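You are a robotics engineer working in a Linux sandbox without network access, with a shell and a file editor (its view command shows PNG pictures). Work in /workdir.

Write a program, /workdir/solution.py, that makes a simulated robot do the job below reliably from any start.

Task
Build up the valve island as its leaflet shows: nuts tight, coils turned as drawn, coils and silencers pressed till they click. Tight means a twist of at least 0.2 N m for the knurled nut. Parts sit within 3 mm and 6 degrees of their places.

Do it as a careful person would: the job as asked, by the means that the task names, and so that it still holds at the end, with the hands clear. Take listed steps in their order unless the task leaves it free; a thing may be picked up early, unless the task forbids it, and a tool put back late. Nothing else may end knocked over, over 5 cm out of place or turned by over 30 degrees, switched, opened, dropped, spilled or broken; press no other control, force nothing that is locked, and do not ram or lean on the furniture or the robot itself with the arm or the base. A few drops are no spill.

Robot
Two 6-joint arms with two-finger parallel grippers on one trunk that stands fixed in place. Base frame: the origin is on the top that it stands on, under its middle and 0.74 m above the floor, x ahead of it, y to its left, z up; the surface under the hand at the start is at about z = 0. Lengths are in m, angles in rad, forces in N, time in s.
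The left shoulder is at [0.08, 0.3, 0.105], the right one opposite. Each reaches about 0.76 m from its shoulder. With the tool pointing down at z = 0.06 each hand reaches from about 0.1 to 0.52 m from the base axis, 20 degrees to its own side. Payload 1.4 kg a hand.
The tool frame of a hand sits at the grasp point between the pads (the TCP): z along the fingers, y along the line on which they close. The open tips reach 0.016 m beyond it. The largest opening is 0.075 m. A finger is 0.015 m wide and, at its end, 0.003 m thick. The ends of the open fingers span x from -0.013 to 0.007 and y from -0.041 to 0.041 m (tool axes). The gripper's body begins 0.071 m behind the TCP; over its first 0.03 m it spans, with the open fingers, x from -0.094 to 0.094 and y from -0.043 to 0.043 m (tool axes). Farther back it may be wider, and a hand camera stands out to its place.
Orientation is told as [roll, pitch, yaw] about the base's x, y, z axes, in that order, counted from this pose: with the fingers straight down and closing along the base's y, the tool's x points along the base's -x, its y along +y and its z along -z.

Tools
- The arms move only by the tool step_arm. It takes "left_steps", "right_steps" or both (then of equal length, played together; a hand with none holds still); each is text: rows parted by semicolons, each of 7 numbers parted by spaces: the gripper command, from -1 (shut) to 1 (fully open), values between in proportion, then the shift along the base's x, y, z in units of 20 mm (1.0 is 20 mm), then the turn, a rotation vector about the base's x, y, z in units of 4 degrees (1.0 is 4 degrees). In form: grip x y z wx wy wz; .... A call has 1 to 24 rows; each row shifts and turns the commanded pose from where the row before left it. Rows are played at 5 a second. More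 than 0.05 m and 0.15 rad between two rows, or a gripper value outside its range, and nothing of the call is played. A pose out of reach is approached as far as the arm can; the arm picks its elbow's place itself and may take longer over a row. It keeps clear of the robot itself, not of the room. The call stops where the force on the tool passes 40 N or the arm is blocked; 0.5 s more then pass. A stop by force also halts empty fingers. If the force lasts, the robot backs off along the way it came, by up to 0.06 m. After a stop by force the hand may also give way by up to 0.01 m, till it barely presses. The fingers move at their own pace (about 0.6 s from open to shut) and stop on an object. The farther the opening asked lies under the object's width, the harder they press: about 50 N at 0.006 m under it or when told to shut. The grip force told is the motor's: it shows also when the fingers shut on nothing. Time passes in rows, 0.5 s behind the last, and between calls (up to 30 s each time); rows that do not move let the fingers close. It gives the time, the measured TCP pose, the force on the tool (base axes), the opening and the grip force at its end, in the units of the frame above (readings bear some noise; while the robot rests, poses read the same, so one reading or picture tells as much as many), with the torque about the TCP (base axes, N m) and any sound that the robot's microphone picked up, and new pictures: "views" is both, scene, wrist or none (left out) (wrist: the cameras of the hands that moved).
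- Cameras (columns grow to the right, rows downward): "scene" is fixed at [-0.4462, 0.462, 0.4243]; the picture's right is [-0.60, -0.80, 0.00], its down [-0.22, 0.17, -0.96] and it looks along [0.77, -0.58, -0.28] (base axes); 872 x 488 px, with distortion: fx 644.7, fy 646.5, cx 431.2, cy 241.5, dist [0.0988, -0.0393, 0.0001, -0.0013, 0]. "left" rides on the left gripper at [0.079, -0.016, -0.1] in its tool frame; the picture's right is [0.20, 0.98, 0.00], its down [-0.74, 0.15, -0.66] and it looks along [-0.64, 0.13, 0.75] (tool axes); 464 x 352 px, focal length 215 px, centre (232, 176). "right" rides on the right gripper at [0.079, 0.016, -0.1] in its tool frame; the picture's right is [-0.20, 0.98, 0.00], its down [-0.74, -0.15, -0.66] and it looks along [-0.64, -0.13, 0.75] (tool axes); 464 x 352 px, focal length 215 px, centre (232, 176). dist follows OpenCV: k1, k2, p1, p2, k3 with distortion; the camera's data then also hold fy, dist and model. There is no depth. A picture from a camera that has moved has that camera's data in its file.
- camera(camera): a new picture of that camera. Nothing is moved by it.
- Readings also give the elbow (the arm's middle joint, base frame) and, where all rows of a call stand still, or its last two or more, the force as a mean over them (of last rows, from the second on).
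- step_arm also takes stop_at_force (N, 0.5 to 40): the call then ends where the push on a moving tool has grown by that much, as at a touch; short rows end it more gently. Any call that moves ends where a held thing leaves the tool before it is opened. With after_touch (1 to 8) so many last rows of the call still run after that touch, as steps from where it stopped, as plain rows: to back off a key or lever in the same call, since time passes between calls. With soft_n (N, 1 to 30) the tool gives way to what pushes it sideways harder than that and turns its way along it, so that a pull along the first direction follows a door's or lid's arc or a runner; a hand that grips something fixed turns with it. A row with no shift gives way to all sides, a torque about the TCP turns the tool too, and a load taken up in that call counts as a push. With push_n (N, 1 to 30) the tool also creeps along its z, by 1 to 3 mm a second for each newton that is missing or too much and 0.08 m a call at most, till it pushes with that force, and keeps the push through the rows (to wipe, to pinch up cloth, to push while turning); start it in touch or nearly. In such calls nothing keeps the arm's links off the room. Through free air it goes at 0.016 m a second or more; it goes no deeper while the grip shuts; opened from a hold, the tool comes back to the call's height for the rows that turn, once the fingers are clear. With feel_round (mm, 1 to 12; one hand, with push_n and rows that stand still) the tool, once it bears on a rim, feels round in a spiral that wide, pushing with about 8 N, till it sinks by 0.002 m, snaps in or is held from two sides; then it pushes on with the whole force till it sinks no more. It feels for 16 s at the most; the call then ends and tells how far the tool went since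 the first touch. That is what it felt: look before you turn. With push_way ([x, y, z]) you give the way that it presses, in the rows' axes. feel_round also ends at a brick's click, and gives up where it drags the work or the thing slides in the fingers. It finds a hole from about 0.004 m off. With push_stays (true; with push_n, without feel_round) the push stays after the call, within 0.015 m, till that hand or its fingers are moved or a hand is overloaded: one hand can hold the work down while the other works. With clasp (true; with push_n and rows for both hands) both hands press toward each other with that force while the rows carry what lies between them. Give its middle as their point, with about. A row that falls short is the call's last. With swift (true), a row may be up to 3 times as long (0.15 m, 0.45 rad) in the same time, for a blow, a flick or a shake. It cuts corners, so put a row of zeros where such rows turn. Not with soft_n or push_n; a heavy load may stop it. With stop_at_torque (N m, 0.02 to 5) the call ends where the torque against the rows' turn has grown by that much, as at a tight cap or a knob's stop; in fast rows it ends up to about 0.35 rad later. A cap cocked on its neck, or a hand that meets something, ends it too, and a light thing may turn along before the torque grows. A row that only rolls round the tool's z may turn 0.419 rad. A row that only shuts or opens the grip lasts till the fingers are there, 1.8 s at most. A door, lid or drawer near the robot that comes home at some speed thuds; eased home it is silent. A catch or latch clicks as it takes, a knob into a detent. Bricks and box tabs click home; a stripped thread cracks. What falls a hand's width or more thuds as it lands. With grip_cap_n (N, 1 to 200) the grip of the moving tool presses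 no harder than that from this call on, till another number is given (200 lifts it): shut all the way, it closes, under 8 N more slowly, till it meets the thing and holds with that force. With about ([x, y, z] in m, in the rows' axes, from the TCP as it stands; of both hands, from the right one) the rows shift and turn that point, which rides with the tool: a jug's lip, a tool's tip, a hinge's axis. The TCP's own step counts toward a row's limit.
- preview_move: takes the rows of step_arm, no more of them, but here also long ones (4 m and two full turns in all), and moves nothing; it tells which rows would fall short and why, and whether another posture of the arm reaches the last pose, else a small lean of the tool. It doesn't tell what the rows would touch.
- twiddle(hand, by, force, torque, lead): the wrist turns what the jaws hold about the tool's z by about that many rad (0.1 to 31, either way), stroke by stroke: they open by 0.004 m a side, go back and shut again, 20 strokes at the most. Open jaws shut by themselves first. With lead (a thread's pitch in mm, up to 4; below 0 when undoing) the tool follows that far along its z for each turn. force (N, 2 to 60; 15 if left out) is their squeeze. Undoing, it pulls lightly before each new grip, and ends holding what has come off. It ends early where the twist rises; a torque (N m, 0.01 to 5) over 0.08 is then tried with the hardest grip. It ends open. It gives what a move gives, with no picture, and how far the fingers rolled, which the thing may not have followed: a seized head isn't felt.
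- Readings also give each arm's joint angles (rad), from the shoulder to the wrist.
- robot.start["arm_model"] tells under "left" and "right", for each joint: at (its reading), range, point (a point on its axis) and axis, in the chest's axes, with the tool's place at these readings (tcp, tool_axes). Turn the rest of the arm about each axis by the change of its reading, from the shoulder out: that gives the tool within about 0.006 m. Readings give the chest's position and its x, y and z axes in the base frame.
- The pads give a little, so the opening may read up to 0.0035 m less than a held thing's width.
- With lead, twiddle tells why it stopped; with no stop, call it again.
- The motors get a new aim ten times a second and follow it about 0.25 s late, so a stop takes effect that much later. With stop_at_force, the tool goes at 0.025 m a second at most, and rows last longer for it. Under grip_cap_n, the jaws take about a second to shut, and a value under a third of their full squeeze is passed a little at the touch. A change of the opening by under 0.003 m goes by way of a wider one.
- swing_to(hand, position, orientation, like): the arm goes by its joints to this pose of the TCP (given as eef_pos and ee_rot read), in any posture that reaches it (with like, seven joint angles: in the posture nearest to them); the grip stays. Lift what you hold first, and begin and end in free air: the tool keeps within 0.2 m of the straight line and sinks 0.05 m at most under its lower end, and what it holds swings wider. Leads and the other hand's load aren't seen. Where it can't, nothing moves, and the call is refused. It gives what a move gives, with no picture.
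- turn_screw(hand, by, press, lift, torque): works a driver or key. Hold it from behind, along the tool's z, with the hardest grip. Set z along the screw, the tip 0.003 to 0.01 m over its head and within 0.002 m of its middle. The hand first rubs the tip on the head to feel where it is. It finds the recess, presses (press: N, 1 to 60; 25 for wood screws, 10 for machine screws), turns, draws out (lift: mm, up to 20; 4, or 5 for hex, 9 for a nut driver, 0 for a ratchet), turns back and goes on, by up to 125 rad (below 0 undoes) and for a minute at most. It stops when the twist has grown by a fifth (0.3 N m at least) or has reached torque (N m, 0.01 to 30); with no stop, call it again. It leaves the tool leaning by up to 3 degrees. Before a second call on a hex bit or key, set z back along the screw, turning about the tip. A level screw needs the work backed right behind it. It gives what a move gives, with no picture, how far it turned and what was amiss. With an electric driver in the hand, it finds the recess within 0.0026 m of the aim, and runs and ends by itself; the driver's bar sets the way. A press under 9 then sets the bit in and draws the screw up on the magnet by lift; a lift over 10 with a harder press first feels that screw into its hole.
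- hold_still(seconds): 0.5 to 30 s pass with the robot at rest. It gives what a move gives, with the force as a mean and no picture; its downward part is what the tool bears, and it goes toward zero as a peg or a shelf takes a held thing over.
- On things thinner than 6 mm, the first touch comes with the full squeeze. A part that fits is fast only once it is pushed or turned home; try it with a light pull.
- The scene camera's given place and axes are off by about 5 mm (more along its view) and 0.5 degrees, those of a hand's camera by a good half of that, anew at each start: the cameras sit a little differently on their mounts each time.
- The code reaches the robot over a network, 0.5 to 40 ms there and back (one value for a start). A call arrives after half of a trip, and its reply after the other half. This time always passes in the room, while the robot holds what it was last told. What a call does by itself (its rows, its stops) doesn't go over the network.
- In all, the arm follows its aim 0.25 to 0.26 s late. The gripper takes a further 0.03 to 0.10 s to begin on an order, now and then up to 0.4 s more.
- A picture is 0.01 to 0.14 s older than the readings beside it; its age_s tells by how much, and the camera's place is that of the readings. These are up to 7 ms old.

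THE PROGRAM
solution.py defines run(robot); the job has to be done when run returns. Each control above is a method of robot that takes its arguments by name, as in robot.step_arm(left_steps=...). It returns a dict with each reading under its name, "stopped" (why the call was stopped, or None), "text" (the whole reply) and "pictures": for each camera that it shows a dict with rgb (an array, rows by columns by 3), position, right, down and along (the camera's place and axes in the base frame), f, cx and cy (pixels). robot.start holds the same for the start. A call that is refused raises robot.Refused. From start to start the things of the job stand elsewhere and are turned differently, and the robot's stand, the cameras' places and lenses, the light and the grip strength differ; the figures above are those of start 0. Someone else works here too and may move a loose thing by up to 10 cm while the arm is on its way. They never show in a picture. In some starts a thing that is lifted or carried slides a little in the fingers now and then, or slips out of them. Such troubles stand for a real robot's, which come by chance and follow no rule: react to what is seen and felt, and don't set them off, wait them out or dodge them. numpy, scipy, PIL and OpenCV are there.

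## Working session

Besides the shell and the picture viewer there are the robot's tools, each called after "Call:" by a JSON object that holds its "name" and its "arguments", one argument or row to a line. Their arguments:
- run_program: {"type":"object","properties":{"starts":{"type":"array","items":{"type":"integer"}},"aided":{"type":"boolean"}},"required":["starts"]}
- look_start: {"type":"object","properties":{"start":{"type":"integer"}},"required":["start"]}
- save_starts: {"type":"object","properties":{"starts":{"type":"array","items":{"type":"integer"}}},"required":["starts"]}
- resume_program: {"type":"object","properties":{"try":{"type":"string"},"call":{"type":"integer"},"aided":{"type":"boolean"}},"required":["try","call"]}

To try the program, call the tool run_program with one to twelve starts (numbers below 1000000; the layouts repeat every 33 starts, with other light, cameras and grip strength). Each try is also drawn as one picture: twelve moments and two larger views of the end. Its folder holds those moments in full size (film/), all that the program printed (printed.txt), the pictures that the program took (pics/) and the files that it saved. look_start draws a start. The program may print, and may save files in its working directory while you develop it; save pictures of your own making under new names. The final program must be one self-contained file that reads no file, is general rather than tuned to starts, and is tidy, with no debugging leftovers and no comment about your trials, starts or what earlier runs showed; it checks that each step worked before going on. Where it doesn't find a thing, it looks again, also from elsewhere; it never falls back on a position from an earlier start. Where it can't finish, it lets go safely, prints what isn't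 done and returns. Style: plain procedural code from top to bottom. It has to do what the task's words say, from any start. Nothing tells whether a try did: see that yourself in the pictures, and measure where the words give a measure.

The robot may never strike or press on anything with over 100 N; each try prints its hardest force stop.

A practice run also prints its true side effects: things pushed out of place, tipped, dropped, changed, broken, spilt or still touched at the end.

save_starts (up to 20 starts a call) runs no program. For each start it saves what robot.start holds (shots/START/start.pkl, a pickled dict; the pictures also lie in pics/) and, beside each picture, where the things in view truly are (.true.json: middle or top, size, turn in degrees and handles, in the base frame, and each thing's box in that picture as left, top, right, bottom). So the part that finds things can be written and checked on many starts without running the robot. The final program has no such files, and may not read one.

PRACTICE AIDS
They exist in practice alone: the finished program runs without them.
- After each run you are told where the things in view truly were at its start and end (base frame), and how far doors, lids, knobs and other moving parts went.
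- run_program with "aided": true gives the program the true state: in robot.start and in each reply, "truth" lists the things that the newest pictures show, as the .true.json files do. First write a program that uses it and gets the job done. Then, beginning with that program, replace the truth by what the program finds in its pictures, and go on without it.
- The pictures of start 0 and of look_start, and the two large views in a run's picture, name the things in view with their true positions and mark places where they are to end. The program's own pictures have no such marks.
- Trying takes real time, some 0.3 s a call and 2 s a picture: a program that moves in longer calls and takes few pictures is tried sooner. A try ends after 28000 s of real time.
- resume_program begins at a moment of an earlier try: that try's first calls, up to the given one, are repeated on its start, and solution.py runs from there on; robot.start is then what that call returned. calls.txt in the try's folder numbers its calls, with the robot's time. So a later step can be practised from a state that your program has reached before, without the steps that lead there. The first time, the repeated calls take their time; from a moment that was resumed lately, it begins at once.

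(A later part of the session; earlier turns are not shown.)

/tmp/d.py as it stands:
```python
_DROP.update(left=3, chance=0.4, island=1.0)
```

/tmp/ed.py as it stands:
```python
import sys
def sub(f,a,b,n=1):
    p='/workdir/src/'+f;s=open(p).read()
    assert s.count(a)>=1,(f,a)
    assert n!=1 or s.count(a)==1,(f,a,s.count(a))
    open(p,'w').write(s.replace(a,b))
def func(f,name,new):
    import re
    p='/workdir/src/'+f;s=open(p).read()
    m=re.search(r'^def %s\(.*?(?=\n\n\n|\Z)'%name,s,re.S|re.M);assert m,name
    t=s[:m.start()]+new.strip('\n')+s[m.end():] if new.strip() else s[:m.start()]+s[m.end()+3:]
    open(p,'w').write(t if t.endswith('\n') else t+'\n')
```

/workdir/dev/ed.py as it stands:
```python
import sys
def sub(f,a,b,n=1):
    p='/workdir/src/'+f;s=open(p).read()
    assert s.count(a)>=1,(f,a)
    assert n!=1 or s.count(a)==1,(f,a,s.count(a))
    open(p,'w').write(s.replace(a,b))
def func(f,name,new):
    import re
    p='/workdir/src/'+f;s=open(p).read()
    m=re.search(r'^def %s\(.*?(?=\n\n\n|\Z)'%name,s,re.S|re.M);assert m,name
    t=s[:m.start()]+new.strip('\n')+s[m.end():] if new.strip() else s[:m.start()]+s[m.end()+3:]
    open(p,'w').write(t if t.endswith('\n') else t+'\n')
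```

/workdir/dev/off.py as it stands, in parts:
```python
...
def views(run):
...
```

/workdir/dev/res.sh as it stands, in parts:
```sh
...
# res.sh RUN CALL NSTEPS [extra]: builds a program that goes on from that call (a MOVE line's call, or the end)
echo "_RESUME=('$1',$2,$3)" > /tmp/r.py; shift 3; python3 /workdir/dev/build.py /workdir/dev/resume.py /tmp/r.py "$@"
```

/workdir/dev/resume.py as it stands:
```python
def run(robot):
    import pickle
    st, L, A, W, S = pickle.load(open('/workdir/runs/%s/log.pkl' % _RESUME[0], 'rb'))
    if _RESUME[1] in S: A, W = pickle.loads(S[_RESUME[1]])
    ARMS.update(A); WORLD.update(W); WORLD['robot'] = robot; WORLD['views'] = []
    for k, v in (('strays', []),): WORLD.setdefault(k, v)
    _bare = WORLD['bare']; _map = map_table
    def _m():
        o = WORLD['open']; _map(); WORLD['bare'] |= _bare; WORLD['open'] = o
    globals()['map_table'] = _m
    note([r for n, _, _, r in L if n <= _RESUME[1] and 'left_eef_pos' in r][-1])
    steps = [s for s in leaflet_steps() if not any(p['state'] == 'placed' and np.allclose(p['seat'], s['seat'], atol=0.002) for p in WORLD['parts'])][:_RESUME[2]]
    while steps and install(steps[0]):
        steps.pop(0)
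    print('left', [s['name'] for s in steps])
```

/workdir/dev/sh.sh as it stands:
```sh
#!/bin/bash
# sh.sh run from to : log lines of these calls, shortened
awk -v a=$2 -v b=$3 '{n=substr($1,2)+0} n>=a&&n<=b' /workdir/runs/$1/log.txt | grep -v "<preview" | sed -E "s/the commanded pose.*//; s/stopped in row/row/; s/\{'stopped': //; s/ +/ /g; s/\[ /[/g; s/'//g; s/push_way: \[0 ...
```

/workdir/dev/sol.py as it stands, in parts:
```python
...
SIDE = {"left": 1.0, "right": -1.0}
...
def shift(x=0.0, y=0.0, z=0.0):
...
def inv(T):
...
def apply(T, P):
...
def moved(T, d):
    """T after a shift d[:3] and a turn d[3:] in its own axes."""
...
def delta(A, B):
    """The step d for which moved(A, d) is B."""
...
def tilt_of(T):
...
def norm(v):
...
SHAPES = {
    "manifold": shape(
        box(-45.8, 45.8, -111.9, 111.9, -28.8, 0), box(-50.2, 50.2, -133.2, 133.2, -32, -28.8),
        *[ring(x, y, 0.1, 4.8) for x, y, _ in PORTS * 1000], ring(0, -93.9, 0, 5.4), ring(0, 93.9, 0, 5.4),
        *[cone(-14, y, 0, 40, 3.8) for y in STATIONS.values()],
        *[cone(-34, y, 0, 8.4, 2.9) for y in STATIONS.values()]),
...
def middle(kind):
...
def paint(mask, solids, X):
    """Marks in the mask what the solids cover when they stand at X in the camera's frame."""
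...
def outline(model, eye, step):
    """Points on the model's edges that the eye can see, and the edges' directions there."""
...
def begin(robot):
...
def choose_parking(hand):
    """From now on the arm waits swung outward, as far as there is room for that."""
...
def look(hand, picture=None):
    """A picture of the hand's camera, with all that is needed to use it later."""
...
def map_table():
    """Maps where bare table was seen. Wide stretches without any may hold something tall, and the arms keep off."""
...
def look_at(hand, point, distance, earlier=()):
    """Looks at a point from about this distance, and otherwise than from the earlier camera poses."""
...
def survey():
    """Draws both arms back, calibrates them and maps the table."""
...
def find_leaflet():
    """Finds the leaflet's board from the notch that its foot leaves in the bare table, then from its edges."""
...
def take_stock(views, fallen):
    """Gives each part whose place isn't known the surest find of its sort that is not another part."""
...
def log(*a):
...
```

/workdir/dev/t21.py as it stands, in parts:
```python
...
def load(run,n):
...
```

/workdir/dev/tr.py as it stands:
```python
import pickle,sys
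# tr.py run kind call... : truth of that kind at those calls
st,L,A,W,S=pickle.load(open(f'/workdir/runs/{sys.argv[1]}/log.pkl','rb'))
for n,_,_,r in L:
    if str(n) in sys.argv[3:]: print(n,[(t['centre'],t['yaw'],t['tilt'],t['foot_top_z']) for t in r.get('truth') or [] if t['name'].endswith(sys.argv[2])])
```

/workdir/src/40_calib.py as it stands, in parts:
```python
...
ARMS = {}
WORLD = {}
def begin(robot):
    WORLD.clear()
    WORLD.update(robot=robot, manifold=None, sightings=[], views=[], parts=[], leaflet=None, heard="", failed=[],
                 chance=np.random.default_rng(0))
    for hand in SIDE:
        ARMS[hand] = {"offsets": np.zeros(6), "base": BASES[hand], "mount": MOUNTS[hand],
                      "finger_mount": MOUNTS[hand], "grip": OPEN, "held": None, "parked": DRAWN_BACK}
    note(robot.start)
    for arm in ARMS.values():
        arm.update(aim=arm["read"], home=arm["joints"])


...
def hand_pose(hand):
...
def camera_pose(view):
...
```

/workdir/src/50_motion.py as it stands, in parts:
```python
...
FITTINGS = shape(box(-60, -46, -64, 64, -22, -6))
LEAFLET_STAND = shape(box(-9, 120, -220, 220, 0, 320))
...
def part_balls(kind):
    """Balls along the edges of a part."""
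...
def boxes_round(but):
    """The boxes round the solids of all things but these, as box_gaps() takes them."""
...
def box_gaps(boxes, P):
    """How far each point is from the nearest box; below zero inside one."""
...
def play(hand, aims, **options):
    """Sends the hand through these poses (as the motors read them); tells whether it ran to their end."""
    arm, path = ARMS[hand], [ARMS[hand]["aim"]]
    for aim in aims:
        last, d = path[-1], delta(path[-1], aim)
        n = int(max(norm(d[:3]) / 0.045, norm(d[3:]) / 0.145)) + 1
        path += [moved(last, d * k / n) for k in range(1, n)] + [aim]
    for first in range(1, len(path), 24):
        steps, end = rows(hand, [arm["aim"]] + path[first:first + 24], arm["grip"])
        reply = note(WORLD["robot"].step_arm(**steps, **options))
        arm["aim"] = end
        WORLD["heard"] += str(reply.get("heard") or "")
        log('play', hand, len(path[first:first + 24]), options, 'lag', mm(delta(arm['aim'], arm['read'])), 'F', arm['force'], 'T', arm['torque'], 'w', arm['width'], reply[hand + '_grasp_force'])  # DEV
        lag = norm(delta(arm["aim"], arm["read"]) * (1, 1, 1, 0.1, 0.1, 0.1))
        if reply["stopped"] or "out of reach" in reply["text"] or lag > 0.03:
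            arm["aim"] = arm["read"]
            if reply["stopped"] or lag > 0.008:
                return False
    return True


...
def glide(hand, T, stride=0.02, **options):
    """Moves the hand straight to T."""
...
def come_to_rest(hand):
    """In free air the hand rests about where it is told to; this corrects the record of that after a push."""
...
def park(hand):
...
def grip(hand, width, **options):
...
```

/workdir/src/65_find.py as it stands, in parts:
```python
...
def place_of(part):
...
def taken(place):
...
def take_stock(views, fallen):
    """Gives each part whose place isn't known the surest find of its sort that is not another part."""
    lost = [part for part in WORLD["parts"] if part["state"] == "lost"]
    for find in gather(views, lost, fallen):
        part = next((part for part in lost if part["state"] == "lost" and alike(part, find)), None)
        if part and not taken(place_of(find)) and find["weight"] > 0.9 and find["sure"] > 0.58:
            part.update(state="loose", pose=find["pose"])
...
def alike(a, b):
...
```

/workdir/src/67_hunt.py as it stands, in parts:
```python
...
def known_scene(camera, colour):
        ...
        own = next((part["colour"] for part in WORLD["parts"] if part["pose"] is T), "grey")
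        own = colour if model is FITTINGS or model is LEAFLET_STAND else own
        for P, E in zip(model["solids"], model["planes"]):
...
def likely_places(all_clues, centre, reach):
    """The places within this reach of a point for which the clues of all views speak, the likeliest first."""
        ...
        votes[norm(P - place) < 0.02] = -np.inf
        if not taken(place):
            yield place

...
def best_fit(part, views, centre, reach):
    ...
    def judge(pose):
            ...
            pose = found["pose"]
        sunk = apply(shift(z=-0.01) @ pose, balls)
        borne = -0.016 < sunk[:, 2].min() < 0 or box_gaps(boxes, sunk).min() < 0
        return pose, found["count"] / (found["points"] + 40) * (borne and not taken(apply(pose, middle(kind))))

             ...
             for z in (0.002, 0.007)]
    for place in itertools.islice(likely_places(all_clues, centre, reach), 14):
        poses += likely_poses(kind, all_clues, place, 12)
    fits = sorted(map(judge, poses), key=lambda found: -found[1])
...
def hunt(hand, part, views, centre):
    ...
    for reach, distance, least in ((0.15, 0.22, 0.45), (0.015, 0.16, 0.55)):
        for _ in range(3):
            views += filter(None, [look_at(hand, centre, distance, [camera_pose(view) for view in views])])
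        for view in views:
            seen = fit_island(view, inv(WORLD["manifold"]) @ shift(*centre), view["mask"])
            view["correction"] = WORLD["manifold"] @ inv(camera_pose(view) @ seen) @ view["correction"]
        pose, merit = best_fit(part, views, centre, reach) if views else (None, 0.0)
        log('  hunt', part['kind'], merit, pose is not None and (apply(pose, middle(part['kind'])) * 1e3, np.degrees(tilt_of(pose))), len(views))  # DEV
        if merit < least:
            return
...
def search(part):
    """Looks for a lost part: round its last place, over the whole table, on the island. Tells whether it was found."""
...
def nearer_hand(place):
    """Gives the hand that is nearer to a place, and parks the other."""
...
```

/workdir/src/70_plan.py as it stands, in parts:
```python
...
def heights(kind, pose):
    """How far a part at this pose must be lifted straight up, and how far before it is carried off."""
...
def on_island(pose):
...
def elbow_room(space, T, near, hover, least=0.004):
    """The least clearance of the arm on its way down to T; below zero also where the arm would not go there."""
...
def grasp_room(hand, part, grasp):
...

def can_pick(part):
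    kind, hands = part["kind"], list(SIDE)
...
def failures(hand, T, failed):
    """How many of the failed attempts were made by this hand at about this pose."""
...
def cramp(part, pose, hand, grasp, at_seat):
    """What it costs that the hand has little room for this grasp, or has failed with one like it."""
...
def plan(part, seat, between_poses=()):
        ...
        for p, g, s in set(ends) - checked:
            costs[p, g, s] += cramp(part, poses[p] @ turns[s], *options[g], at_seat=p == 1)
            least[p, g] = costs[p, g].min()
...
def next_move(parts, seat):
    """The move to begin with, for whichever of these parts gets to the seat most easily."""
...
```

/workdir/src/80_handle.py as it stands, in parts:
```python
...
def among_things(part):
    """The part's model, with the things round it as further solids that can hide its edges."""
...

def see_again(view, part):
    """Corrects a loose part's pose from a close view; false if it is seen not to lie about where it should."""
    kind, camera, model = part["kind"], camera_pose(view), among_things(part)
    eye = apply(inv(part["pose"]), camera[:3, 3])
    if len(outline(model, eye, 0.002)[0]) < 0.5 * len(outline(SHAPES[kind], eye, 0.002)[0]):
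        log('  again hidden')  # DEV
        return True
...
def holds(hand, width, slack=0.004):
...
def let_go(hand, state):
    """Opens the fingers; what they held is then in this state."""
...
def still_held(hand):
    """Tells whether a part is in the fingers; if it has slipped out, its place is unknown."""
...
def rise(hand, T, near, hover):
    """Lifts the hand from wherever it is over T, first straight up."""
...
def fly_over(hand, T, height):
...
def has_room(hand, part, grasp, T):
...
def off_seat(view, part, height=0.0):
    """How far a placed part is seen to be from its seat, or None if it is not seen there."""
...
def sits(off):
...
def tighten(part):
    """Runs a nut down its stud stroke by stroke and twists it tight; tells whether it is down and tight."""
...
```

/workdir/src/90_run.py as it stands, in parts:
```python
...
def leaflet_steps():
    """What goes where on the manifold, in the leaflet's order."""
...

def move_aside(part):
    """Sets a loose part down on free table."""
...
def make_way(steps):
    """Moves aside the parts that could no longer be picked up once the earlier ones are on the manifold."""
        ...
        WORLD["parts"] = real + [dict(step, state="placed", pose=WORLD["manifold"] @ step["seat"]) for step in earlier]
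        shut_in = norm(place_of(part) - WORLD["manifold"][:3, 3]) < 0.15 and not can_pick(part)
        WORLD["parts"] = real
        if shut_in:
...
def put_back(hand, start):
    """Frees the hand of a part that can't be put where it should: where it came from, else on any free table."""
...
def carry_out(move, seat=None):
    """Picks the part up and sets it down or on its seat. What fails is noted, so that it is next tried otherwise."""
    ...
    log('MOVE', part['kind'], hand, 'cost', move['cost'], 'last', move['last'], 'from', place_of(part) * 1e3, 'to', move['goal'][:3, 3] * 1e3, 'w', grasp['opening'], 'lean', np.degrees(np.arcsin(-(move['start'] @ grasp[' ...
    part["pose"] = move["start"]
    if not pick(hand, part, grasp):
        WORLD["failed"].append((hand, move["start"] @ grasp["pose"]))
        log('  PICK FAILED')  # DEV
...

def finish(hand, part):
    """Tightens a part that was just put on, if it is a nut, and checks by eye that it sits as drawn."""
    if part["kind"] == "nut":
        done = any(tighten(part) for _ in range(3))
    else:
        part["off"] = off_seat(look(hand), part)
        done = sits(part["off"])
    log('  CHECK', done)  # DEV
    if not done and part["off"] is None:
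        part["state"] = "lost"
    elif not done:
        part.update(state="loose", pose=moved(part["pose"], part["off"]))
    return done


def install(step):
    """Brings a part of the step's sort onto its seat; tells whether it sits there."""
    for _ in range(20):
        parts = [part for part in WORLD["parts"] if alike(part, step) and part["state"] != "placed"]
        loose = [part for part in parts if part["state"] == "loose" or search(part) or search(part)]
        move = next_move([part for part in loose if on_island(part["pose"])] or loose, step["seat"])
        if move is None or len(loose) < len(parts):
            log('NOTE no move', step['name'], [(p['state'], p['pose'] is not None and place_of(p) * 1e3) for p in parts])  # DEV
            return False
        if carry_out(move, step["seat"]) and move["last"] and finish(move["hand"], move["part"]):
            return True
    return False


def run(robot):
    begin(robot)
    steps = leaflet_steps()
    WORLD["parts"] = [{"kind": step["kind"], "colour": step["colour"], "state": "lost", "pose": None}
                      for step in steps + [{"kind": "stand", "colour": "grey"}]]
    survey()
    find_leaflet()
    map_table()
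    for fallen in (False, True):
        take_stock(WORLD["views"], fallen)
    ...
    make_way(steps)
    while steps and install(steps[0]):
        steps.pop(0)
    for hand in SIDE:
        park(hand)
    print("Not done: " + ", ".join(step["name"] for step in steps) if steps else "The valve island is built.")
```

```bash
cd /workdir; W=200 dev/sh.sh 027_start0 722 742
```

```text
[722] play left 2 {} lag [1.8 0.1 -4.7 0.6 -0.7 -0.1] F [-3.8 2.3 -1.7] T [0.01 -0.05 -0.04] w 0.0343 0.1
[723] island [-2.3 1.1 -0.2 0.2 0.3 0. ] 0.8424 572
[723] OFF SEAT silencer [0.1 -0. -0.3 0. 0.6 -0. ] 0.7857 77
[723] CHECK True
[723] MOVE silencer right cost 4.544 last True from [360.93 -69.21 21.3 ] to [292.5 -215.03 21.02] w 0.034 lean 0.007967
[724] play left 24 {} lag [0.8 -0.4 -0.7 -0.1 -0.3 0.3] F [1.2 -0.5 2. ] T [0. 0.01 0.02] w 0.0343 0
[725] play left 2 {} lag [0.8 -0.3 -1.7 -0.1 -0.1 0.3] F [0.3 -1. 0.1] T [0. -0.02 0. ] w 0.0343 0.1
[726] play right 23 {} lag [-0.9 -0.9 1.3 -0. -0.3 0.4] F [-1. -0.4 0. ] T [-0.01 0.03 0.02] w 0.0346 0
[727] again hidden
[728] play right 6 {stop_at_force: 18} lag [-0.2 0.3 1.3 -0. -0.2 -0.1] F [0. -0.5 0.5] T [-0.04 0.01 -0.01] w 0.0346 0.1
[729] again hidden
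[730] play right 4 {stop_at_force: 18} lag [0.2 -0.1 1.4 -0. -0.2 -0.2] F [-0.2 0.7 0.8] T [0.01 0. 0.03] w 0.0346 0
[731] again hidden
[732] play right 1 {grip_cap_n: 200} lag [0.8 0.9 0.5 0.2 0.1 -0.3] F [-1. 0. 0.] T [0.01 0.02 0.01] w 0.0143 49.9
[733] <step_arm> {heard: pop}
[733] play right 4 {} lag [0.1 0.2 -4.6 -0.2 0.3 0. ] F [-2.7 -1.4 -8.6] T [0.07 -0.06 0.03] w 0.0143 50.1
[734] <step_arm> row 3 (right hand): the force on the tool passed its limit at 40 N (the readings are from after the stop); 
[734] play right 3 {} lag [4.8 -1.3 -41.7 -1.2 -0.5 0.1] F [0.5 0.3 -0.9] T [-0.03 0.01 0.02] w 0.0146 50.1
[735] <step_arm> {heard: pop, pop}
[735] play right 16 {} lag [28.1 52.9 6.8 13.8 -5.3 -2.6] F [11.6 8.9 1.7] T [0.18 -0.23 -0.03] w 0.0146 50.2
[736] <step_arm> {heard: snap}
[736] play right 3 {} lag [27.6 37.1 -3.5 10. -7. -2.9] F [18.6 9.4 23. ] T [0.28 -0.29 0.04] w 0.0146 49.7
[736] PUT FAILED
[737] play right 23 {} lag [0.3 -0.4 0.8 0.3 -0.2 -0.2] F [2.6 2.4 1.3] T [-0.03 0.02 -0.04] w 0.0146 50.2
[738] SLID
[738] held [-5.7 -0.2 -7.7 0.2 -20.4 0. ] 0.8148 44
[739] play right 9 {stop_at_force: 14} lag [0.3 0.8 -0.2 0. 0.2 -0.2] F [0.4 0.9 0.7] T [0.02 0.01 0.02] w 0.0146 49.6
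[740] play right 5 {stop_at_force: 14} lag [0.1 0.2 0.1 0. 0.2 -0.2] F [-1.3 -0.9 0.8] T [0.03 0.07 -0.01] w 0.0146 50.2
[741] play right 6 {push_n: 4, } lag [0.1 0.3 -2.7 0. 0.1 -0.2] F [0.9 0.2 6.6] T [-0.01 -0.09 0. ] w 0.0146 50
[741] down False [0.1 0.3 -0.7 -0. 0.1 -0.2] [0.9 0.2 6.6]
[742] play right 1 {} lag [0.6 0.3 1.9 -0. -0.1 0. ] F [-0.8 -0.2 -0.2] T [0.01 0. -0.03] w 0.0346 0.1
```

```bash
cd /workdir; for r in "221 232" "400 406" "565 583" "757 762" "924 935"; do W=150 dev/sh.sh 027_start6 $r | grep -v "island\|play"; done; python3 dev/tr.py 027_start6 "blue valve" 196 200 221 250 | head; python3 dev/tr.py 027_start6 leaflet 10 50 100 200 280 300 500 700 900 1070 | head -12; ls runs/027_start6/v04*again* runs/027_start6/v056*again* runs/027_start6/v075*again* | head -20
```

```text
[221] hunt valve 0.5572 (array([260.7 , 62.28, 3.75]), np.float64(178.00669717788648)) 12
[221] FOUND by hunt valve [260.7 62.28 3.75] tilt 178 0.5572
[221] odd options 8913
[221] MOVE valve left cost 1.027 last False from [260.7 62.28 3.75] to [312.14 300.85 51.77] w 0.045 lean 1.329
[223] again valve [-0.8 0.3 -2.7 -1.1 -0.8 0.5] dz 2.746 score 0.6012 seen 1
[225] again valve [-0.1 -0.1 1. -1.2 -0.1 0.7] dz -0.9714 score 0.5253 seen 1
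[227] again valve [-3.9 -1.8 -4.2 -0. 3.4 -1.2] dz 4.198 score 0.4954 seen 0.9686
[229] again valve [-14.5 2.2 3.8 4.1 -0.5 0.2] dz -3.901 score 0.4862 seen 0.9604
[231] PICK FAILED
[231] odd options 8687
[231] MOVE valve right cost 0.8719 last False from [251. 46.94 5.8 ] to [225.24 -115.34 50.74] w 0.051 lean -7.005
[401] OFF SEAT valve [0.1 0.2 -0.1 0.4 -0.1 -0. ] 0.9952 206
[401] CHECK True
[401] MOVE valve left cost 2.418 last True from [384.68 187.75 24.51] to [384.3 58.4 32.01] w 0.046 lean -7.444
[403] again valve [4.1 -8.9 0.8 0. -0. -1.7] dz -0.1625 score 0.2395 seen 0.9489
[405] PICK FAILED
[565] CHECK True
[565] MOVE nut left cost 2.487 last True from [277.21 -30.75 8.21] to [434.28 72.48 60.01] w 0.044 lean -7.493
[567] again nut [-4.9 -4.7 -1. -0. -0. -0. ] dz -0.8034 score 0.3636 seen 1
[569] PICK FAILED
[574] FOUND grey nut [274.5 -36.07 7.96] tilt 0.01829 4.528 0.8571
[574] MOVE nut left cost 2.49 last True from [274.5 -36.07 7.96] to [434.28 72.48 60.01] w 0.044 lean -7.518
[577] again nut [4.7 -2.4 3.1 -0. -0.1 -0. ] dz 3.049 score 0.8636 seen 1
[579] again nut [-1.4 -1.3 1.2 -0. -0. 0. ] dz 4.225 score 0.8922 seen 1
[580] <step_arm> "row 3 (left hand): the force on the tool changed by as much as was asked; 
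[582] PICK FAILED
[582] MOVE nut left cost 2.493 last True from [275.47 -40.96 12.22] to [434.28 72.48 60.01] w 0.044 lean -7.618
[757] MOVE coil left cost 3.91 last True from [244.52 36.29 14.15] to [484.35 30.57 60.01] w 0.0458 lean -22.68
[759] again coil [6.9 -0.2 -0. 0. 0.2 2.8] dz 1.202 score 0.2167 seen 1
[761] PICK FAILED
[924] MOVE coil left cost 6.112 last False from [285.83 3.56 13.16] to [302.35 252.16 0. ] w 0.0458 lean -0.1477
[926] again coil [0.1 1.6 0.7 0.1 -0.1 1.3] dz 0.9033 score 0.8456 seen 1
[928] again coil [0.5 0.7 0.1 0. -0.1 -0. ] dz 0.9913 score 0.8333 seen 1
[930] again coil [-0.5 -0.2 -0.8 -0.3 0.1 -0.8] dz 0.1478 score 0.7978 seen 1
[932] again coil [0.1 -0.2 -0.9 -0. 0. -0. ] dz -0.724 score 0.8475 seen 1
[934] PICK FAILED
196 [([0.252, 0.034, 0.014], -142.0, 90, [0.0, 0.028])]
200 [([0.252, 0.034, 0.014], -142.0, 90, [0.0, 0.028])]
221 [([0.252, 0.034, 0.014], -142.0, 90, [0.0, 0.028])]
250 [([0.252, 0.034, 0.014], -142.0, 90, [0.0, 0.028])]
10 [([0.645, -0.267, 0.076], 168.0, 99, [-0.04, 0.191])]
50 []
100 [([0.647, -0.271, 0.076], 169.0, 99, [-0.04, 0.191])]
200 [([0.647, -0.271, 0.076], 169.0, 99, [-0.04, 0.191])]
280 [([0.647, -0.271, 0.076], 169.0, 99, [-0.04, 0.191])]
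300 [([0.647, -0.271, 0.076], 169.0, 99, [-0.04, 0.191])]
500 [([0.647, -0.271, 0.076], 169.0, 99, [-0.04, 0.191])]
700 [([0.647, -0.271, 0.076], 169.0, 99, [-0.04, 0.191])]
900 [([0.647, -0.271, 0.076], 169.0, 99, [-0.04, 0.191])]
1070 [([0.647, -0.273, 0.076], 169.0, 99, [-0.04, 0.191])]
runs/027_start6/v0403_again.jpg
runs/027_start6/v0411_again.jpg
runs/027_start6/v0413_again.jpg
runs/027_start6/v0415_again.jpg
runs/027_start6/v0438_again.jpg
runs/027_start6/v0440_again.jpg
runs/027_start6/v0442_again.jpg
runs/027_start6/v0444_again.jpg
runs/027_start6/v0567_again.jpg
runs/027_start6/v0759_again.jpg
```

View /workdir/runs/027_start6/film.png

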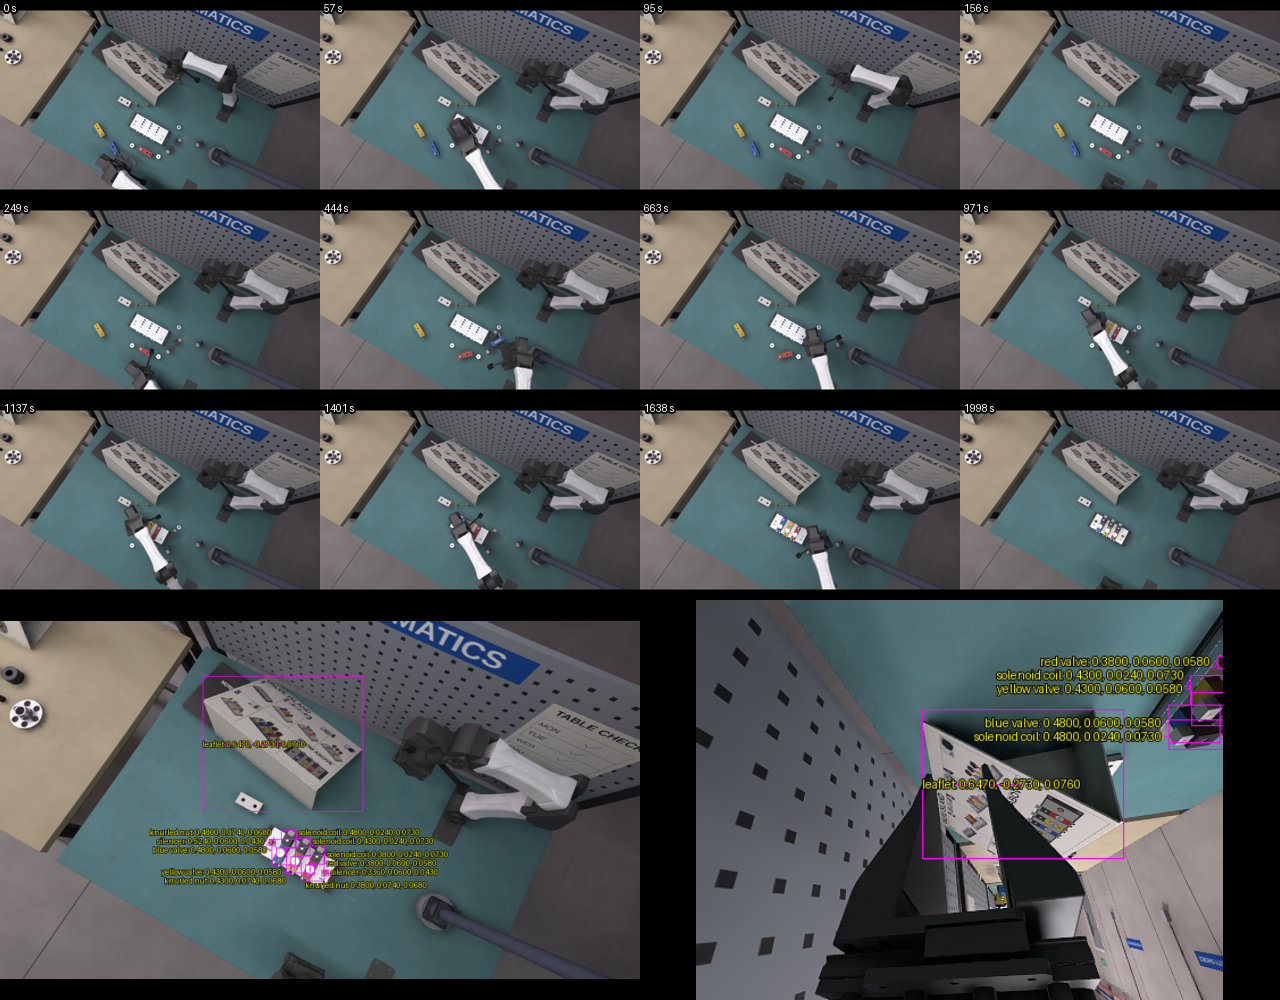

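```bash
cd /workdir; grep -l "pop" runs/0[12]*/log.txt | head; cd dev; OMP_NUM_THREADS=1 timeout 60 python3 -c "
import pickle,numpy as np
L=pickle.load(open('layouts.pkl','rb'))
k=list(L)[0] if isinstance(L,dict) else 0
print(type(L),str(L[k])[:600])
"; cd ..; grep -c "again hidden" runs/02[0-7]*/log.txt | grep -v ":0"
```

```text
runs/020_start8/log.txt
runs/022_start18/log.txt
runs/027_start0/log.txt
<class 'dict'> {(np.float64(0.18), np.float64(0.49), np.float64(0.03)): ('valve', [0.178, 0.486, 0.026], -120.0, 0), (np.float64(0.36), np.float64(0.5), np.float64(0.03)): ('valve', [0.362, 0.498, 0.026], -78.0, 0), (np.float64(0.16), np.float64(0.17), np.float64(0.03)): ('valve', [0.158, 0.169, 0.026], 55.0, 0), (np.float64(0.36), np.float64(-0.22), np.float64(0.01)): ('nut', [0.359, -0.222, 0.008], -151.0, 0), (np.float64(0.4), np.float64(0.3), np.float64(0.01)): ('coil', [0.395, 0.301, 0.013], -162.0, 0), (np.float64(0.11), np.float64(-0.14), np.float64(0.01)): ('coil', [0.113, -0.136, 0.013], 70.0, 0), (
runs/020_start8/log.txt:1
runs/022_start18/log.txt:1
runs/027_start0/log.txt:59
```

```bash
cd /workdir; grep -B14 -A3 "pop" runs/020_start8/log.txt | cut -c1-170 | grep -v "play.*stop_at" | head -24; grep -B14 -A3 "pop" runs/022_start18/log.txt | cut -c1-170 | grep -v "play.*stop_at"| head -24; cd dev;  OMP_NUM_THREADS=1 timeout 60 python3 -c "
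import pickle,numpy as np
L=pickle.load(open('layouts.pkl','rb'))
from collections import Counter
print(Counter((v[0],v[1][2],v[3]) for v in L.values()))"
```

```text
[1051] play left 1 {} lag [ 2.6  0.9 -4.5  0.1 -0.7  0.2] F [-0.7 -0.1  0.8] T [ 0.06 -0.1   0.02] w 0.028 0.1
[1052] play left 3 {} lag [ 4.3  1.4 -6.2 -0.2 -1.3 -0.1] F [-1.1 -0.3 -1.2] T [-0.02 -0.01  0.02] w 0.028 0.1
[1053] play left 2 {} lag [ 2.1 -0.3 -2.9  0.4 -1.1 -0.3] F [-0.1 -0.1 -1.2] T [-0.05  0.02 -0.02] w 0.028 0.1
[1054]   island [-2.5 -0.1  1.  -0.1  0.3 -0.3] 0.9075 687
[1054]   OFF SEAT silencer [ 0.  -0.   4.5 -0.3 -0.3  0. ] 0.802 81
[1054]   CHECK False
[1054] MOVE silencer left cost 4.238 last True from [291.24 185.92  46.87] to [291.35 185.8   20.51] w 0.034 lean -0.21
[1055] play left 14 {} lag [ 0.3  0.4 -0.1  0.1 -0.1 -0.1] F [ 0.4 -0.5  1.2] T [ 0.    0.   -0.07] w 0.0344 0.2
[1056]   again silencer [-4.3 -2.1 -0.3 -1.1  3.9 -0.5] dz -0.2904 score 0.8454 seen 1
[1058]   again silencer [-0.8 -0.4  0.4 -0.3  2.  -0.1] dz 0.4251 score 0.7664 seen 1
[1060]   again silencer [-0.6 -0.4 -0.2  0.1  0.3 -0.1] dz -0.1043 score 0.7966 seen 1
[1061] play left 1 {'grip_cap_n': 200} lag [ 0.4  0.6 -0.5 -0.  -0.2  0. ] F [-0.2  0.9  0.8] T [-0.05 -0.08  0.05] w 0.0144 57.7
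[1062]    <step_arm> {'heard': 'pop'}
[1062] play left 3 {} lag [ 0.1  0.8 -1.4 -0.2  0.1 -0.1] F [ 0.3  0.9 -1.3] T [ 0.01 -0.03  0.02] w 0.0144 58
[1063] play left 2 {} lag [ 0.6 -1.1 -0.6 -0.2  0.1 -0.2] F [-0.6  0.8 -2.9] T [-0.01 -0.05 -0.01] w 0.0144 57.9
[1064] play left 4 {} lag [-0.4 -0.4  1.3 -0.  -0.4  0.4] F [ 1.1 -0.3  1. ] T [ 0.02  0.   -0.04] w 0.0144 57.9
[718] play left 2 {} lag [ 0.  -0.3 -4.7 -0.4 -0.  -0.1] F [-0.8  1.6 -1.4] T [ 0.01 -0.05  0.01] w 0.0346 0.1
[719]   island [-0.8 -0.2  2.2 -0.3  0.1 -0.2] 0.8499 623
[719]   OFF SEAT silencer [ 0.   0.   2.  -0.1  0.8  0. ] 0.8762 92
[719]   CHECK False
[719] MOVE silencer right cost 4.416 last True from [292.42 -64.03  44.43] to [292.09 -64.06  20.51] w 0.034 lean 0.2045
[720] play left 24 {} lag [ 0.2 -0.8 -0.9 -0.3 -0.1  0.2] F [-0.8  0.1 -1.2] T [ 0.02 -0.02 -0.01] w 0.0346 0.1
[721] play left 9 {} lag [-1.1 -1.1 -0.4 -0.2 -0.5  0. ] F [ 1.4 -1.4  2.2] T [0.01 0.09 0.04] w 0.0346 0
[722] play right 22 {} lag [ 0.4 -1.1  1.  -0.1 -0.2  0.3] F [-2.9 -3.4 -1.6] T [-0.04 -0.02  0.04] w 0.0338 0.1
[723]   again silencer [-3.1 -2.  -1.5  1.1  1.4 -0.4] dz -1.506 score 0.8144 seen 1
[725]   again silencer [-2.4  0.2  0.7 -0.4  2.8  0.2] dz 0.7292 score 0.8679 seen 1
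[727]   again silencer [ 0.   0.3  0.  -0.2  1.1  0.1] dz 0.01198 score 0.8348 seen 1
[728] play right 1 {'grip_cap_n': 200} lag [-0.   0.1 -0.4  0.2 -0.1  0. ] F [ 0.8 -0.2  0.3] T [-0.01 -0.02 -0.01] w 0.0144 57.7
[729]    <step_arm> {'heard': 'pop'}
[729] play right 3 {} lag [ 0.7  0.2 -2.3 -0.2  0.1  0. ] F [-0.2 -0.2 -0.4] T [ 0.01 -0.03  0.  ] w 0.0144 58
[730] play right 2 {} lag [-0.1  0.5 -0.4 -0.1  0.1 -0. ] F [ 0.7 -1.  -2.4] T [ 0.01 -0.03 -0.01] w 0.0144 57.7
[731] play right 6 {} lag [-0.3  0.3  1.4  0.2  0.1 -0.4] F [-3.  -2.1 -1.7] T [ 0.   -0.01 -0.06] w 0.0144 58.4Traceback (most recent call last):
  File "<string>", line 5, in <module>
    print(Counter((v[0],v[1][2],v[3]) for v in L.values()))
          ~~~~~~~^^^^^^^^^^^^^^^^^^^^^^^^^^^^^^^^^^^^^^^^^
    self.update(iterable, **kwds)
    ~~~~~~~~~~~^^^^^^^^^^^^^^^^^^
    _count_elements(self, iterable)
    ~~~~~~~~~~~~~~~^^^^^^^^^^^^^^^^
  File "<string>", line 5, in <genexpr>
    print(Counter((v[0],v[1][2],v[3]) for v in L.values()))
                   ~^^^
KeyError: 0
```

```bash
cd /workdir; cat > /tmp/e.py <<'EOF'
from ed import *
# visibility
sub('80_handle.py','''def see_again(view, part):''','''def share_in_view(part, camera):
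    """How much of the part's edges the other things leave for a camera to see."""
    eye = apply(inv(part["pose"]), camera[:3, 3])
    return len(outline(among_things(part), eye, 0.002)[0]) / len(outline(SHAPES[part["kind"]], eye, 0.002)[0])


def see_again(view, part):''')
sub('80_handle.py','''    eye = apply(inv(part["pose"]), camera[:3, 3])
    if len(outline(model, eye, 0.002)[0]) < 0.5 * len(outline(SHAPES[kind], eye, 0.002)[0]):
''','''    if share_in_view(part, camera) < 0.5:
''')
func('70_plan.py','cramp','''def cramp(part, pose, hand, grasp, at_start, at_seat):
    """What it costs that the hand has little room for this grasp, can't see the part, or has failed with one like it."""
    T = pose @ grasp["pose"]
    gap = elbow_room(grasp_room(hand, part, grasp), T, *heights(part["kind"], pose)) + 0.008 * at_seat
    if gap <= 0.004 + 0.006 * at_seat:
        return np.inf
    blind = at_start and share_in_view(part, shift(z=0.025) @ T @ ARMS[hand]["mount"]) < 0.65
    return failures(hand, T, WORLD["failed"]) + 2.5 * blind + max(0.0, 0.006 / (gap - 0.002) - 0.6)''')
sub('70_plan.py','*options[g], at_seat=p == 1)','*options[g], at_start=p == 0, at_seat=p == 1)')
sub('70_plan.py','''def can_pick(part):''','''def headroom(part):
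    """How far a part on the table stays from other things when it is lifted straight up past the island's top."""
    P = apply(part["pose"], part_balls(part["kind"])[:, :3])
    return box_gaps(boxes_round([part]), np.vstack([P + (0, 0, 0.05), P + (0, 0, 0.065)])).min()


def can_pick(part):''')
sub('90_run.py','''        shut_in = norm(place_of(part) - WORLD["manifold"][:3, 3]) < 0.15 and not can_pick(part)
''','''        close = norm(place_of(part) - WORLD["manifold"][:3, 3]) < 0.15
        shut_in = close and (headroom(part) < 0.012 or not can_pick(part))
''')
func('80_handle.py','pick','''def close_on(hand, part, grasp):
    """Shuts the fingers on a part; opens them again unless they meet the width that they should."""
    arm, off = ARMS[hand], delta(hand_pose(hand), part["pose"] @ grasp["pose"])
    grip(hand, 0.0, grip_cap_n=200)
    if holds(hand, grasp["width"], grasp["slack"]):
        in_hand = moved(np.eye(4), off * (1, 0, 1, 0, 1, 0)) @ inv(grasp["pose"])
        part.update(state="held", grasp=grasp, in_hand=in_hand, gripped=in_hand)
        arm["held"] = part
    else:
        log('  NOTE width', arm['width'], grasp['width'])  # DEV
        part["state"] = "lost"
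        grip(hand, grasp["opening"])


def pick(hand, part, grasp):
    """Picks a part up, looking again on the way down; tells whether the hand has it."""
    arm, (near, hover) = ARMS[hand], heights(part["kind"], part["pose"])
    arm["grip"], T = grasp["opening"], part["pose"] @ grasp["pose"]
    if not fly_over(hand, T, hover):
        return False
    for height in (near, 0.0, 0.0, None):
        if not see_again(look(hand), part):
            part["state"] = "lost"
            break
        T = part["pose"] @ grasp["pose"]
        off = norm((hand_pose(hand) - T)[:3, 3])
        if off < (0.0045 if height is None else 0.0018):
            close_on(hand, part, grasp)
            break
        if off < 0.01:
            come_to_rest(hand)
        if height is None or not has_room(hand, part, grasp, T):
            break
        if not glide(hand, shift(z=height) @ T, 0.008, stop_at_force=18) and hand_pose(hand)[2, 3] > T[2, 3] + 0.008:
            break
    if arm["held"] and not on_island(part["pose"]) and headroom(part) < 0.003:
        away = WORLD["manifold"][:2, 0] * np.sign(apply(inv(WORLD["manifold"]), place_of(part))[0])
        glide(hand, shift(*0.025 * away, 0.005) @ T, 0.005, stop_at_force=18)
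    rise(hand, T, near, hover)
    if still_held(hand) and hand_pose(hand)[2, 3] < T[2, 3] + near / 2:
        log('  NOTE stuck')  # DEV
        let_go(hand, "lost")
        rise(hand, T, near, hover)
    return still_held(hand)''')
# pops and the last look
sub('50_motion.py','''        WORLD["heard"] += str(reply.get("heard") or "")
''','''        WORLD["heard"] += str(reply.get("heard") or "")
        WORLD["popped"] |= "pop" in str(reply.get("heard"))
''')
sub('40_calib.py','''heard="", failed=[],
                 chance''','''heard="", popped=False,
                 failed=[], chance''')
sub('90_run.py','''    part["pose"] = move["start"]
    if not pick(hand, part, grasp):
''','''    part["pose"], popped = move["start"], WORLD["popped"]
    picked = pick(hand, part, grasp)
    if any(step["kind"] == part["kind"] and way_to_seat(part, step) < 0.006 for step in leaflet_steps()):
        WORLD["popped"] = popped
    if not picked:
''')
sub('90_run.py','''def move_aside(''','''def open_steps():
    seats = [part["seat"] for part in WORLD["parts"] if part["state"] == "placed"]
    return [step for step in leaflet_steps() if not any(np.allclose(seat, step["seat"]) for seat in seats)]


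def way_to_seat(part, step):
    return norm((part["pose"] - WORLD["manifold"] @ step["seat"])[:3, 3])


def move_aside(''')
func('90_run.py','finish','''def finish(hand, part):
    """Tightens a part that was just put on, if it is a nut, and checks by eye that it sits as drawn."""
    done = any(tighten(part) for _ in range(3)) if part["kind"] == "nut" else seen_seated(part, [look(hand)])
    log('  CHECK', done)  # DEV
    if not done:
        part["state"] = "lost"
    return done


def seen_seated(part, views):
    """Whether one of the views shows a placed part on its seat as drawn. If need be, two closer ones are added."""
    for k in range(len(views) + 2):
        if k >= len(views):
            earlier = [camera_pose(view) for view in views]
            views += filter(None, [look_at(nearer_hand(place_of(part)), place_of(part), 0.16, earlier)])
        if any(sits(off_seat(view, part)) for view in views[k:k + 1]):
            return True
    return False''')
func('90_run.py','install','''def install(step):
    """Brings a part of the step's sort onto its seat, first of all one that lies on the island. Tells whether it did."""
    for _ in range(16):
        parts = [part for part in WORLD["parts"] if alike(part, step) and part["state"] != "placed"]
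        if not all(part["state"] == "loose" or search(part) or search(part) for part in parts):
            return False
        parts = sorted((part for part in parts if part["state"] == "loose"), key=lambda part: way_to_seat(part, step))
        move = next_move([part for part in parts if on_island(part["pose"])][:1] or parts, step["seat"])
        if move is None:
            log('NOTE no move', step['name'], [(p['state'], p['pose'] is not None and place_of(p) * 1e3) for p in parts])  # DEV
            return False
        if carry_out(move, step["seat"]) and move["last"] and finish(move["hand"], move["part"]):
            return True
    return False


def inspect():
    """Looks over the coils and silencers. Those that are out of place, or all if one was heard to pop, are put on anew."""
    views, popped, WORLD["popped"] = [], WORLD["popped"], False
    for part in WORLD["parts"]:
        if part["kind"] in ("coil", "silencer"):
            part["state"] = "lost" if not seen_seated(part, views) else "loose" if popped else "placed"
    log('NOTE inspected', len(views), popped, [step['name'] for step in open_steps()])  # DEV''')
sub('90_run.py','''    while steps and install(steps[0]):
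        steps.pop(0)
    for hand in SIDE:
        park(hand)
''','''    for _ in range(3):
        if not open_steps() or not all(install(step) for step in open_steps()):
            break
        inspect()
    for hand in SIDE:
        park(hand)
    steps = open_steps()
''')
# search
func('65_find.py','taken','''def taken(place, colour):
    """Whether a part of this colour is already known to be at this place."""
    return any(norm(place_of(part) - place) < 0.02 for part in WORLD["parts"]
               if part["state"] in ("loose", "placed") and part["colour"] == colour)''')
sub('65_find.py','not taken(place_of(find)) and','not taken(place_of(find), find["colour"]) and')
sub('67_hunt.py','''        if not taken(place):
            yield place''','''        yield place''')
sub('67_hunt.py','''    for place in itertools.islice(likely_places(all_clues, centre, reach), 14):
''','''    places = (place for place in likely_places(all_clues, centre, reach) if not taken(place, part["colour"]))
    for place in itertools.islice(places, 14):
''')
sub('67_hunt.py','''        sunk = apply(shift(z=-0.01) @ pose, balls)
        borne = -0.016 < sunk[:, 2].min() < 0 or box_gaps(boxes, sunk).min() < 0
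        return pose, found["count"] / (found["points"] + 40) * (borne and not taken(apply(pose, middle(kind))))''','''        P, place = apply(pose, balls), apply(pose, middle(kind))
        borne = P[:, 2].min() < 0.01 or box_gaps(boxes, P - (0, 0, 0.01)).min() < 0
        sunk = P[:, 2].min() < -0.006 or box_gaps(boxes, place[None])[0] < -0.005 or taken(place, part["colour"])
        return pose, found["count"] / (found["points"] + 40) * (borne and not sunk)''')
sub('67_hunt.py','''        for view in views:
            seen = fit_island''','''        for view in views:
            if WORLD["leaflet"] is not None:
                paint(view["mask"], SHAPES["leaflet"]["solids"], inv(camera_pose(view)) @ WORLD["leaflet"])
            seen = fit_island''')
sub('67_hunt.py','model is FITTINGS or model is LEAFLET_STAND else','model is FITTINGS else')
EOF
cd dev; PYTHONPATH=. python3 /tmp/e.py; cd ..; python3 - <<'EOF'
p='/workdir/dev/resume.py';s=open(p).read()
s=s.replace("(('strays', []),)","(('popped', False),)")
s=s.replace("    print('left'","    if _RESUME[2] > 10:\n        for _ in range(2):\n            inspect()\n            if not open_steps() or not all(install(s) for s in open_steps()): break\n    print('left'")
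open(p,'w').write(s)
EOF
python3 dev/tr.py 027_start0 silencer 742 746 750 760 769 900 | cut -c1-250; W=150 dev/sh.sh 027_start0 742 770 | grep -v "island\|play"
```

```text
742 [([0.29, -0.026, 0.043], -177.0, 0, [0.021, 0.065]), ([0.352, -0.071, 0.02], 26.0, 35, [-0.004, 0.044])]
746 [([0.29, -0.026, 0.043], -177.0, 0, [0.021, 0.065]), ([0.352, -0.071, 0.02], 26.0, 35, [-0.004, 0.044])]
750 [([0.29, -0.026, 0.043], -177.0, 0, [0.021, 0.065]), ([0.352, -0.071, 0.02], 26.0, 35, [-0.004, 0.044])]
760 [([0.29, -0.026, 0.043], -177.0, 0, [0.021, 0.065]), ([0.352, -0.071, 0.02], 26.0, 35, [-0.004, 0.044])]
769 [([0.29, -0.026, 0.043], -177.0, 0, [0.021, 0.065]), ([0.352, -0.071, 0.02], 26.0, 35, [-0.004, 0.044])]
900 [([0.29, -0.026, 0.043], -177.0, 0, [0.021, 0.065]), ([0.352, -0.071, 0.02], 26.0, 35, [-0.004, 0.044])]
[763] hunt silencer 0.6193 (array([516.56, -11.25, 50.64]), np.float64(70.50222749033466)) 9
[769] hunt silencer 0.6089 (array([509.43, -18.24, 52. ]), np.float64(43.01166892596942)) 12
[769] FOUND by hunt silencer [509.43 -18.24 52. ] tilt 43.01 0.6089
```

```bash
cd /workdir; cat > /tmp/e.py <<'EOF'
from ed import *
func('90_run.py','install','''def install(step):
    """Brings a part of the step's sort onto its seat, first of all one that lies on the island. Tells whether it did."""
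    for _ in range(16):
        parts = [part for part in WORLD["parts"] if alike(part, step) and part["state"] != "placed"]
        if not all(part["state"] == "loose" or search(part) or search(part) for part in parts):
            return False
        nearest = min(parts, key=lambda part: (not on_island(part["pose"]), way_to_seat(part, step)))
        if step["kind"] == "nut" and way_to_seat(nearest, step) < 0.01 and tilt_of(nearest["pose"]) < 0.15:
            nearest.update(state="placed", seat=step["seat"], pose=WORLD["manifold"] @ step["seat"])
            if finish(nearest):
                return True
            continue
        move = next_move([nearest] if on_island(nearest["pose"]) else parts, step["seat"])
        if move is None:
            log('NOTE no move', step['name'], [(p['state'], p['pose'] is not None and place_of(p) * 1e3) for p in parts])  # DEV
            return False
        if carry_out(move, step["seat"]) and move["last"] and finish(move["part"], move["hand"]):
            return True
    return False''')
sub('90_run.py','def finish(hand, part):','def finish(part, hand=None):')
func('90_run.py','run','''def build():
    survey()
    if WORLD["manifold"] is None:
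        print("The manifold was not found.")
        return
    find_leaflet()
    map_table()
    for fallen in (False, True):
        take_stock(WORLD["views"], fallen)
    for hand in SIDE:
        choose_parking(hand)
    make_way(leaflet_steps())
    for _ in range(3):
        if not open_steps() or not all(install(step) for step in open_steps()):
            break
        inspect()
    for hand in SIDE:
        park(hand)


def run(robot):
    begin(robot)
    WORLD["parts"] = [{"kind": step["kind"], "colour": step["colour"], "state": "lost", "pose": None}
                      for step in leaflet_steps() + [{"kind": "stand", "colour": "grey"}]]
    try:
        build()
    except robot.Refused as refusal:
        print("The robot refused a call:", refusal)
        for hand in filter(still_held, SIDE):
            put_back(hand, ARMS[hand]["held"]["pose"])
    steps = open_steps()
    print("Not done: " + ", ".join(step["name"] for step in steps) if steps else "The valve island is built.")''')
EOF
cd dev; PYTHONPATH=. python3 /tmp/e.py; cd ..; echo '_DROP.update(left=3, chance=0.35, island=0.8, kinds=("nut","coil","silencer"))' > /tmp/d.py; python3 dev/build.py dev/inject.py /tmp/d.py
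```

```text
(no output)
```

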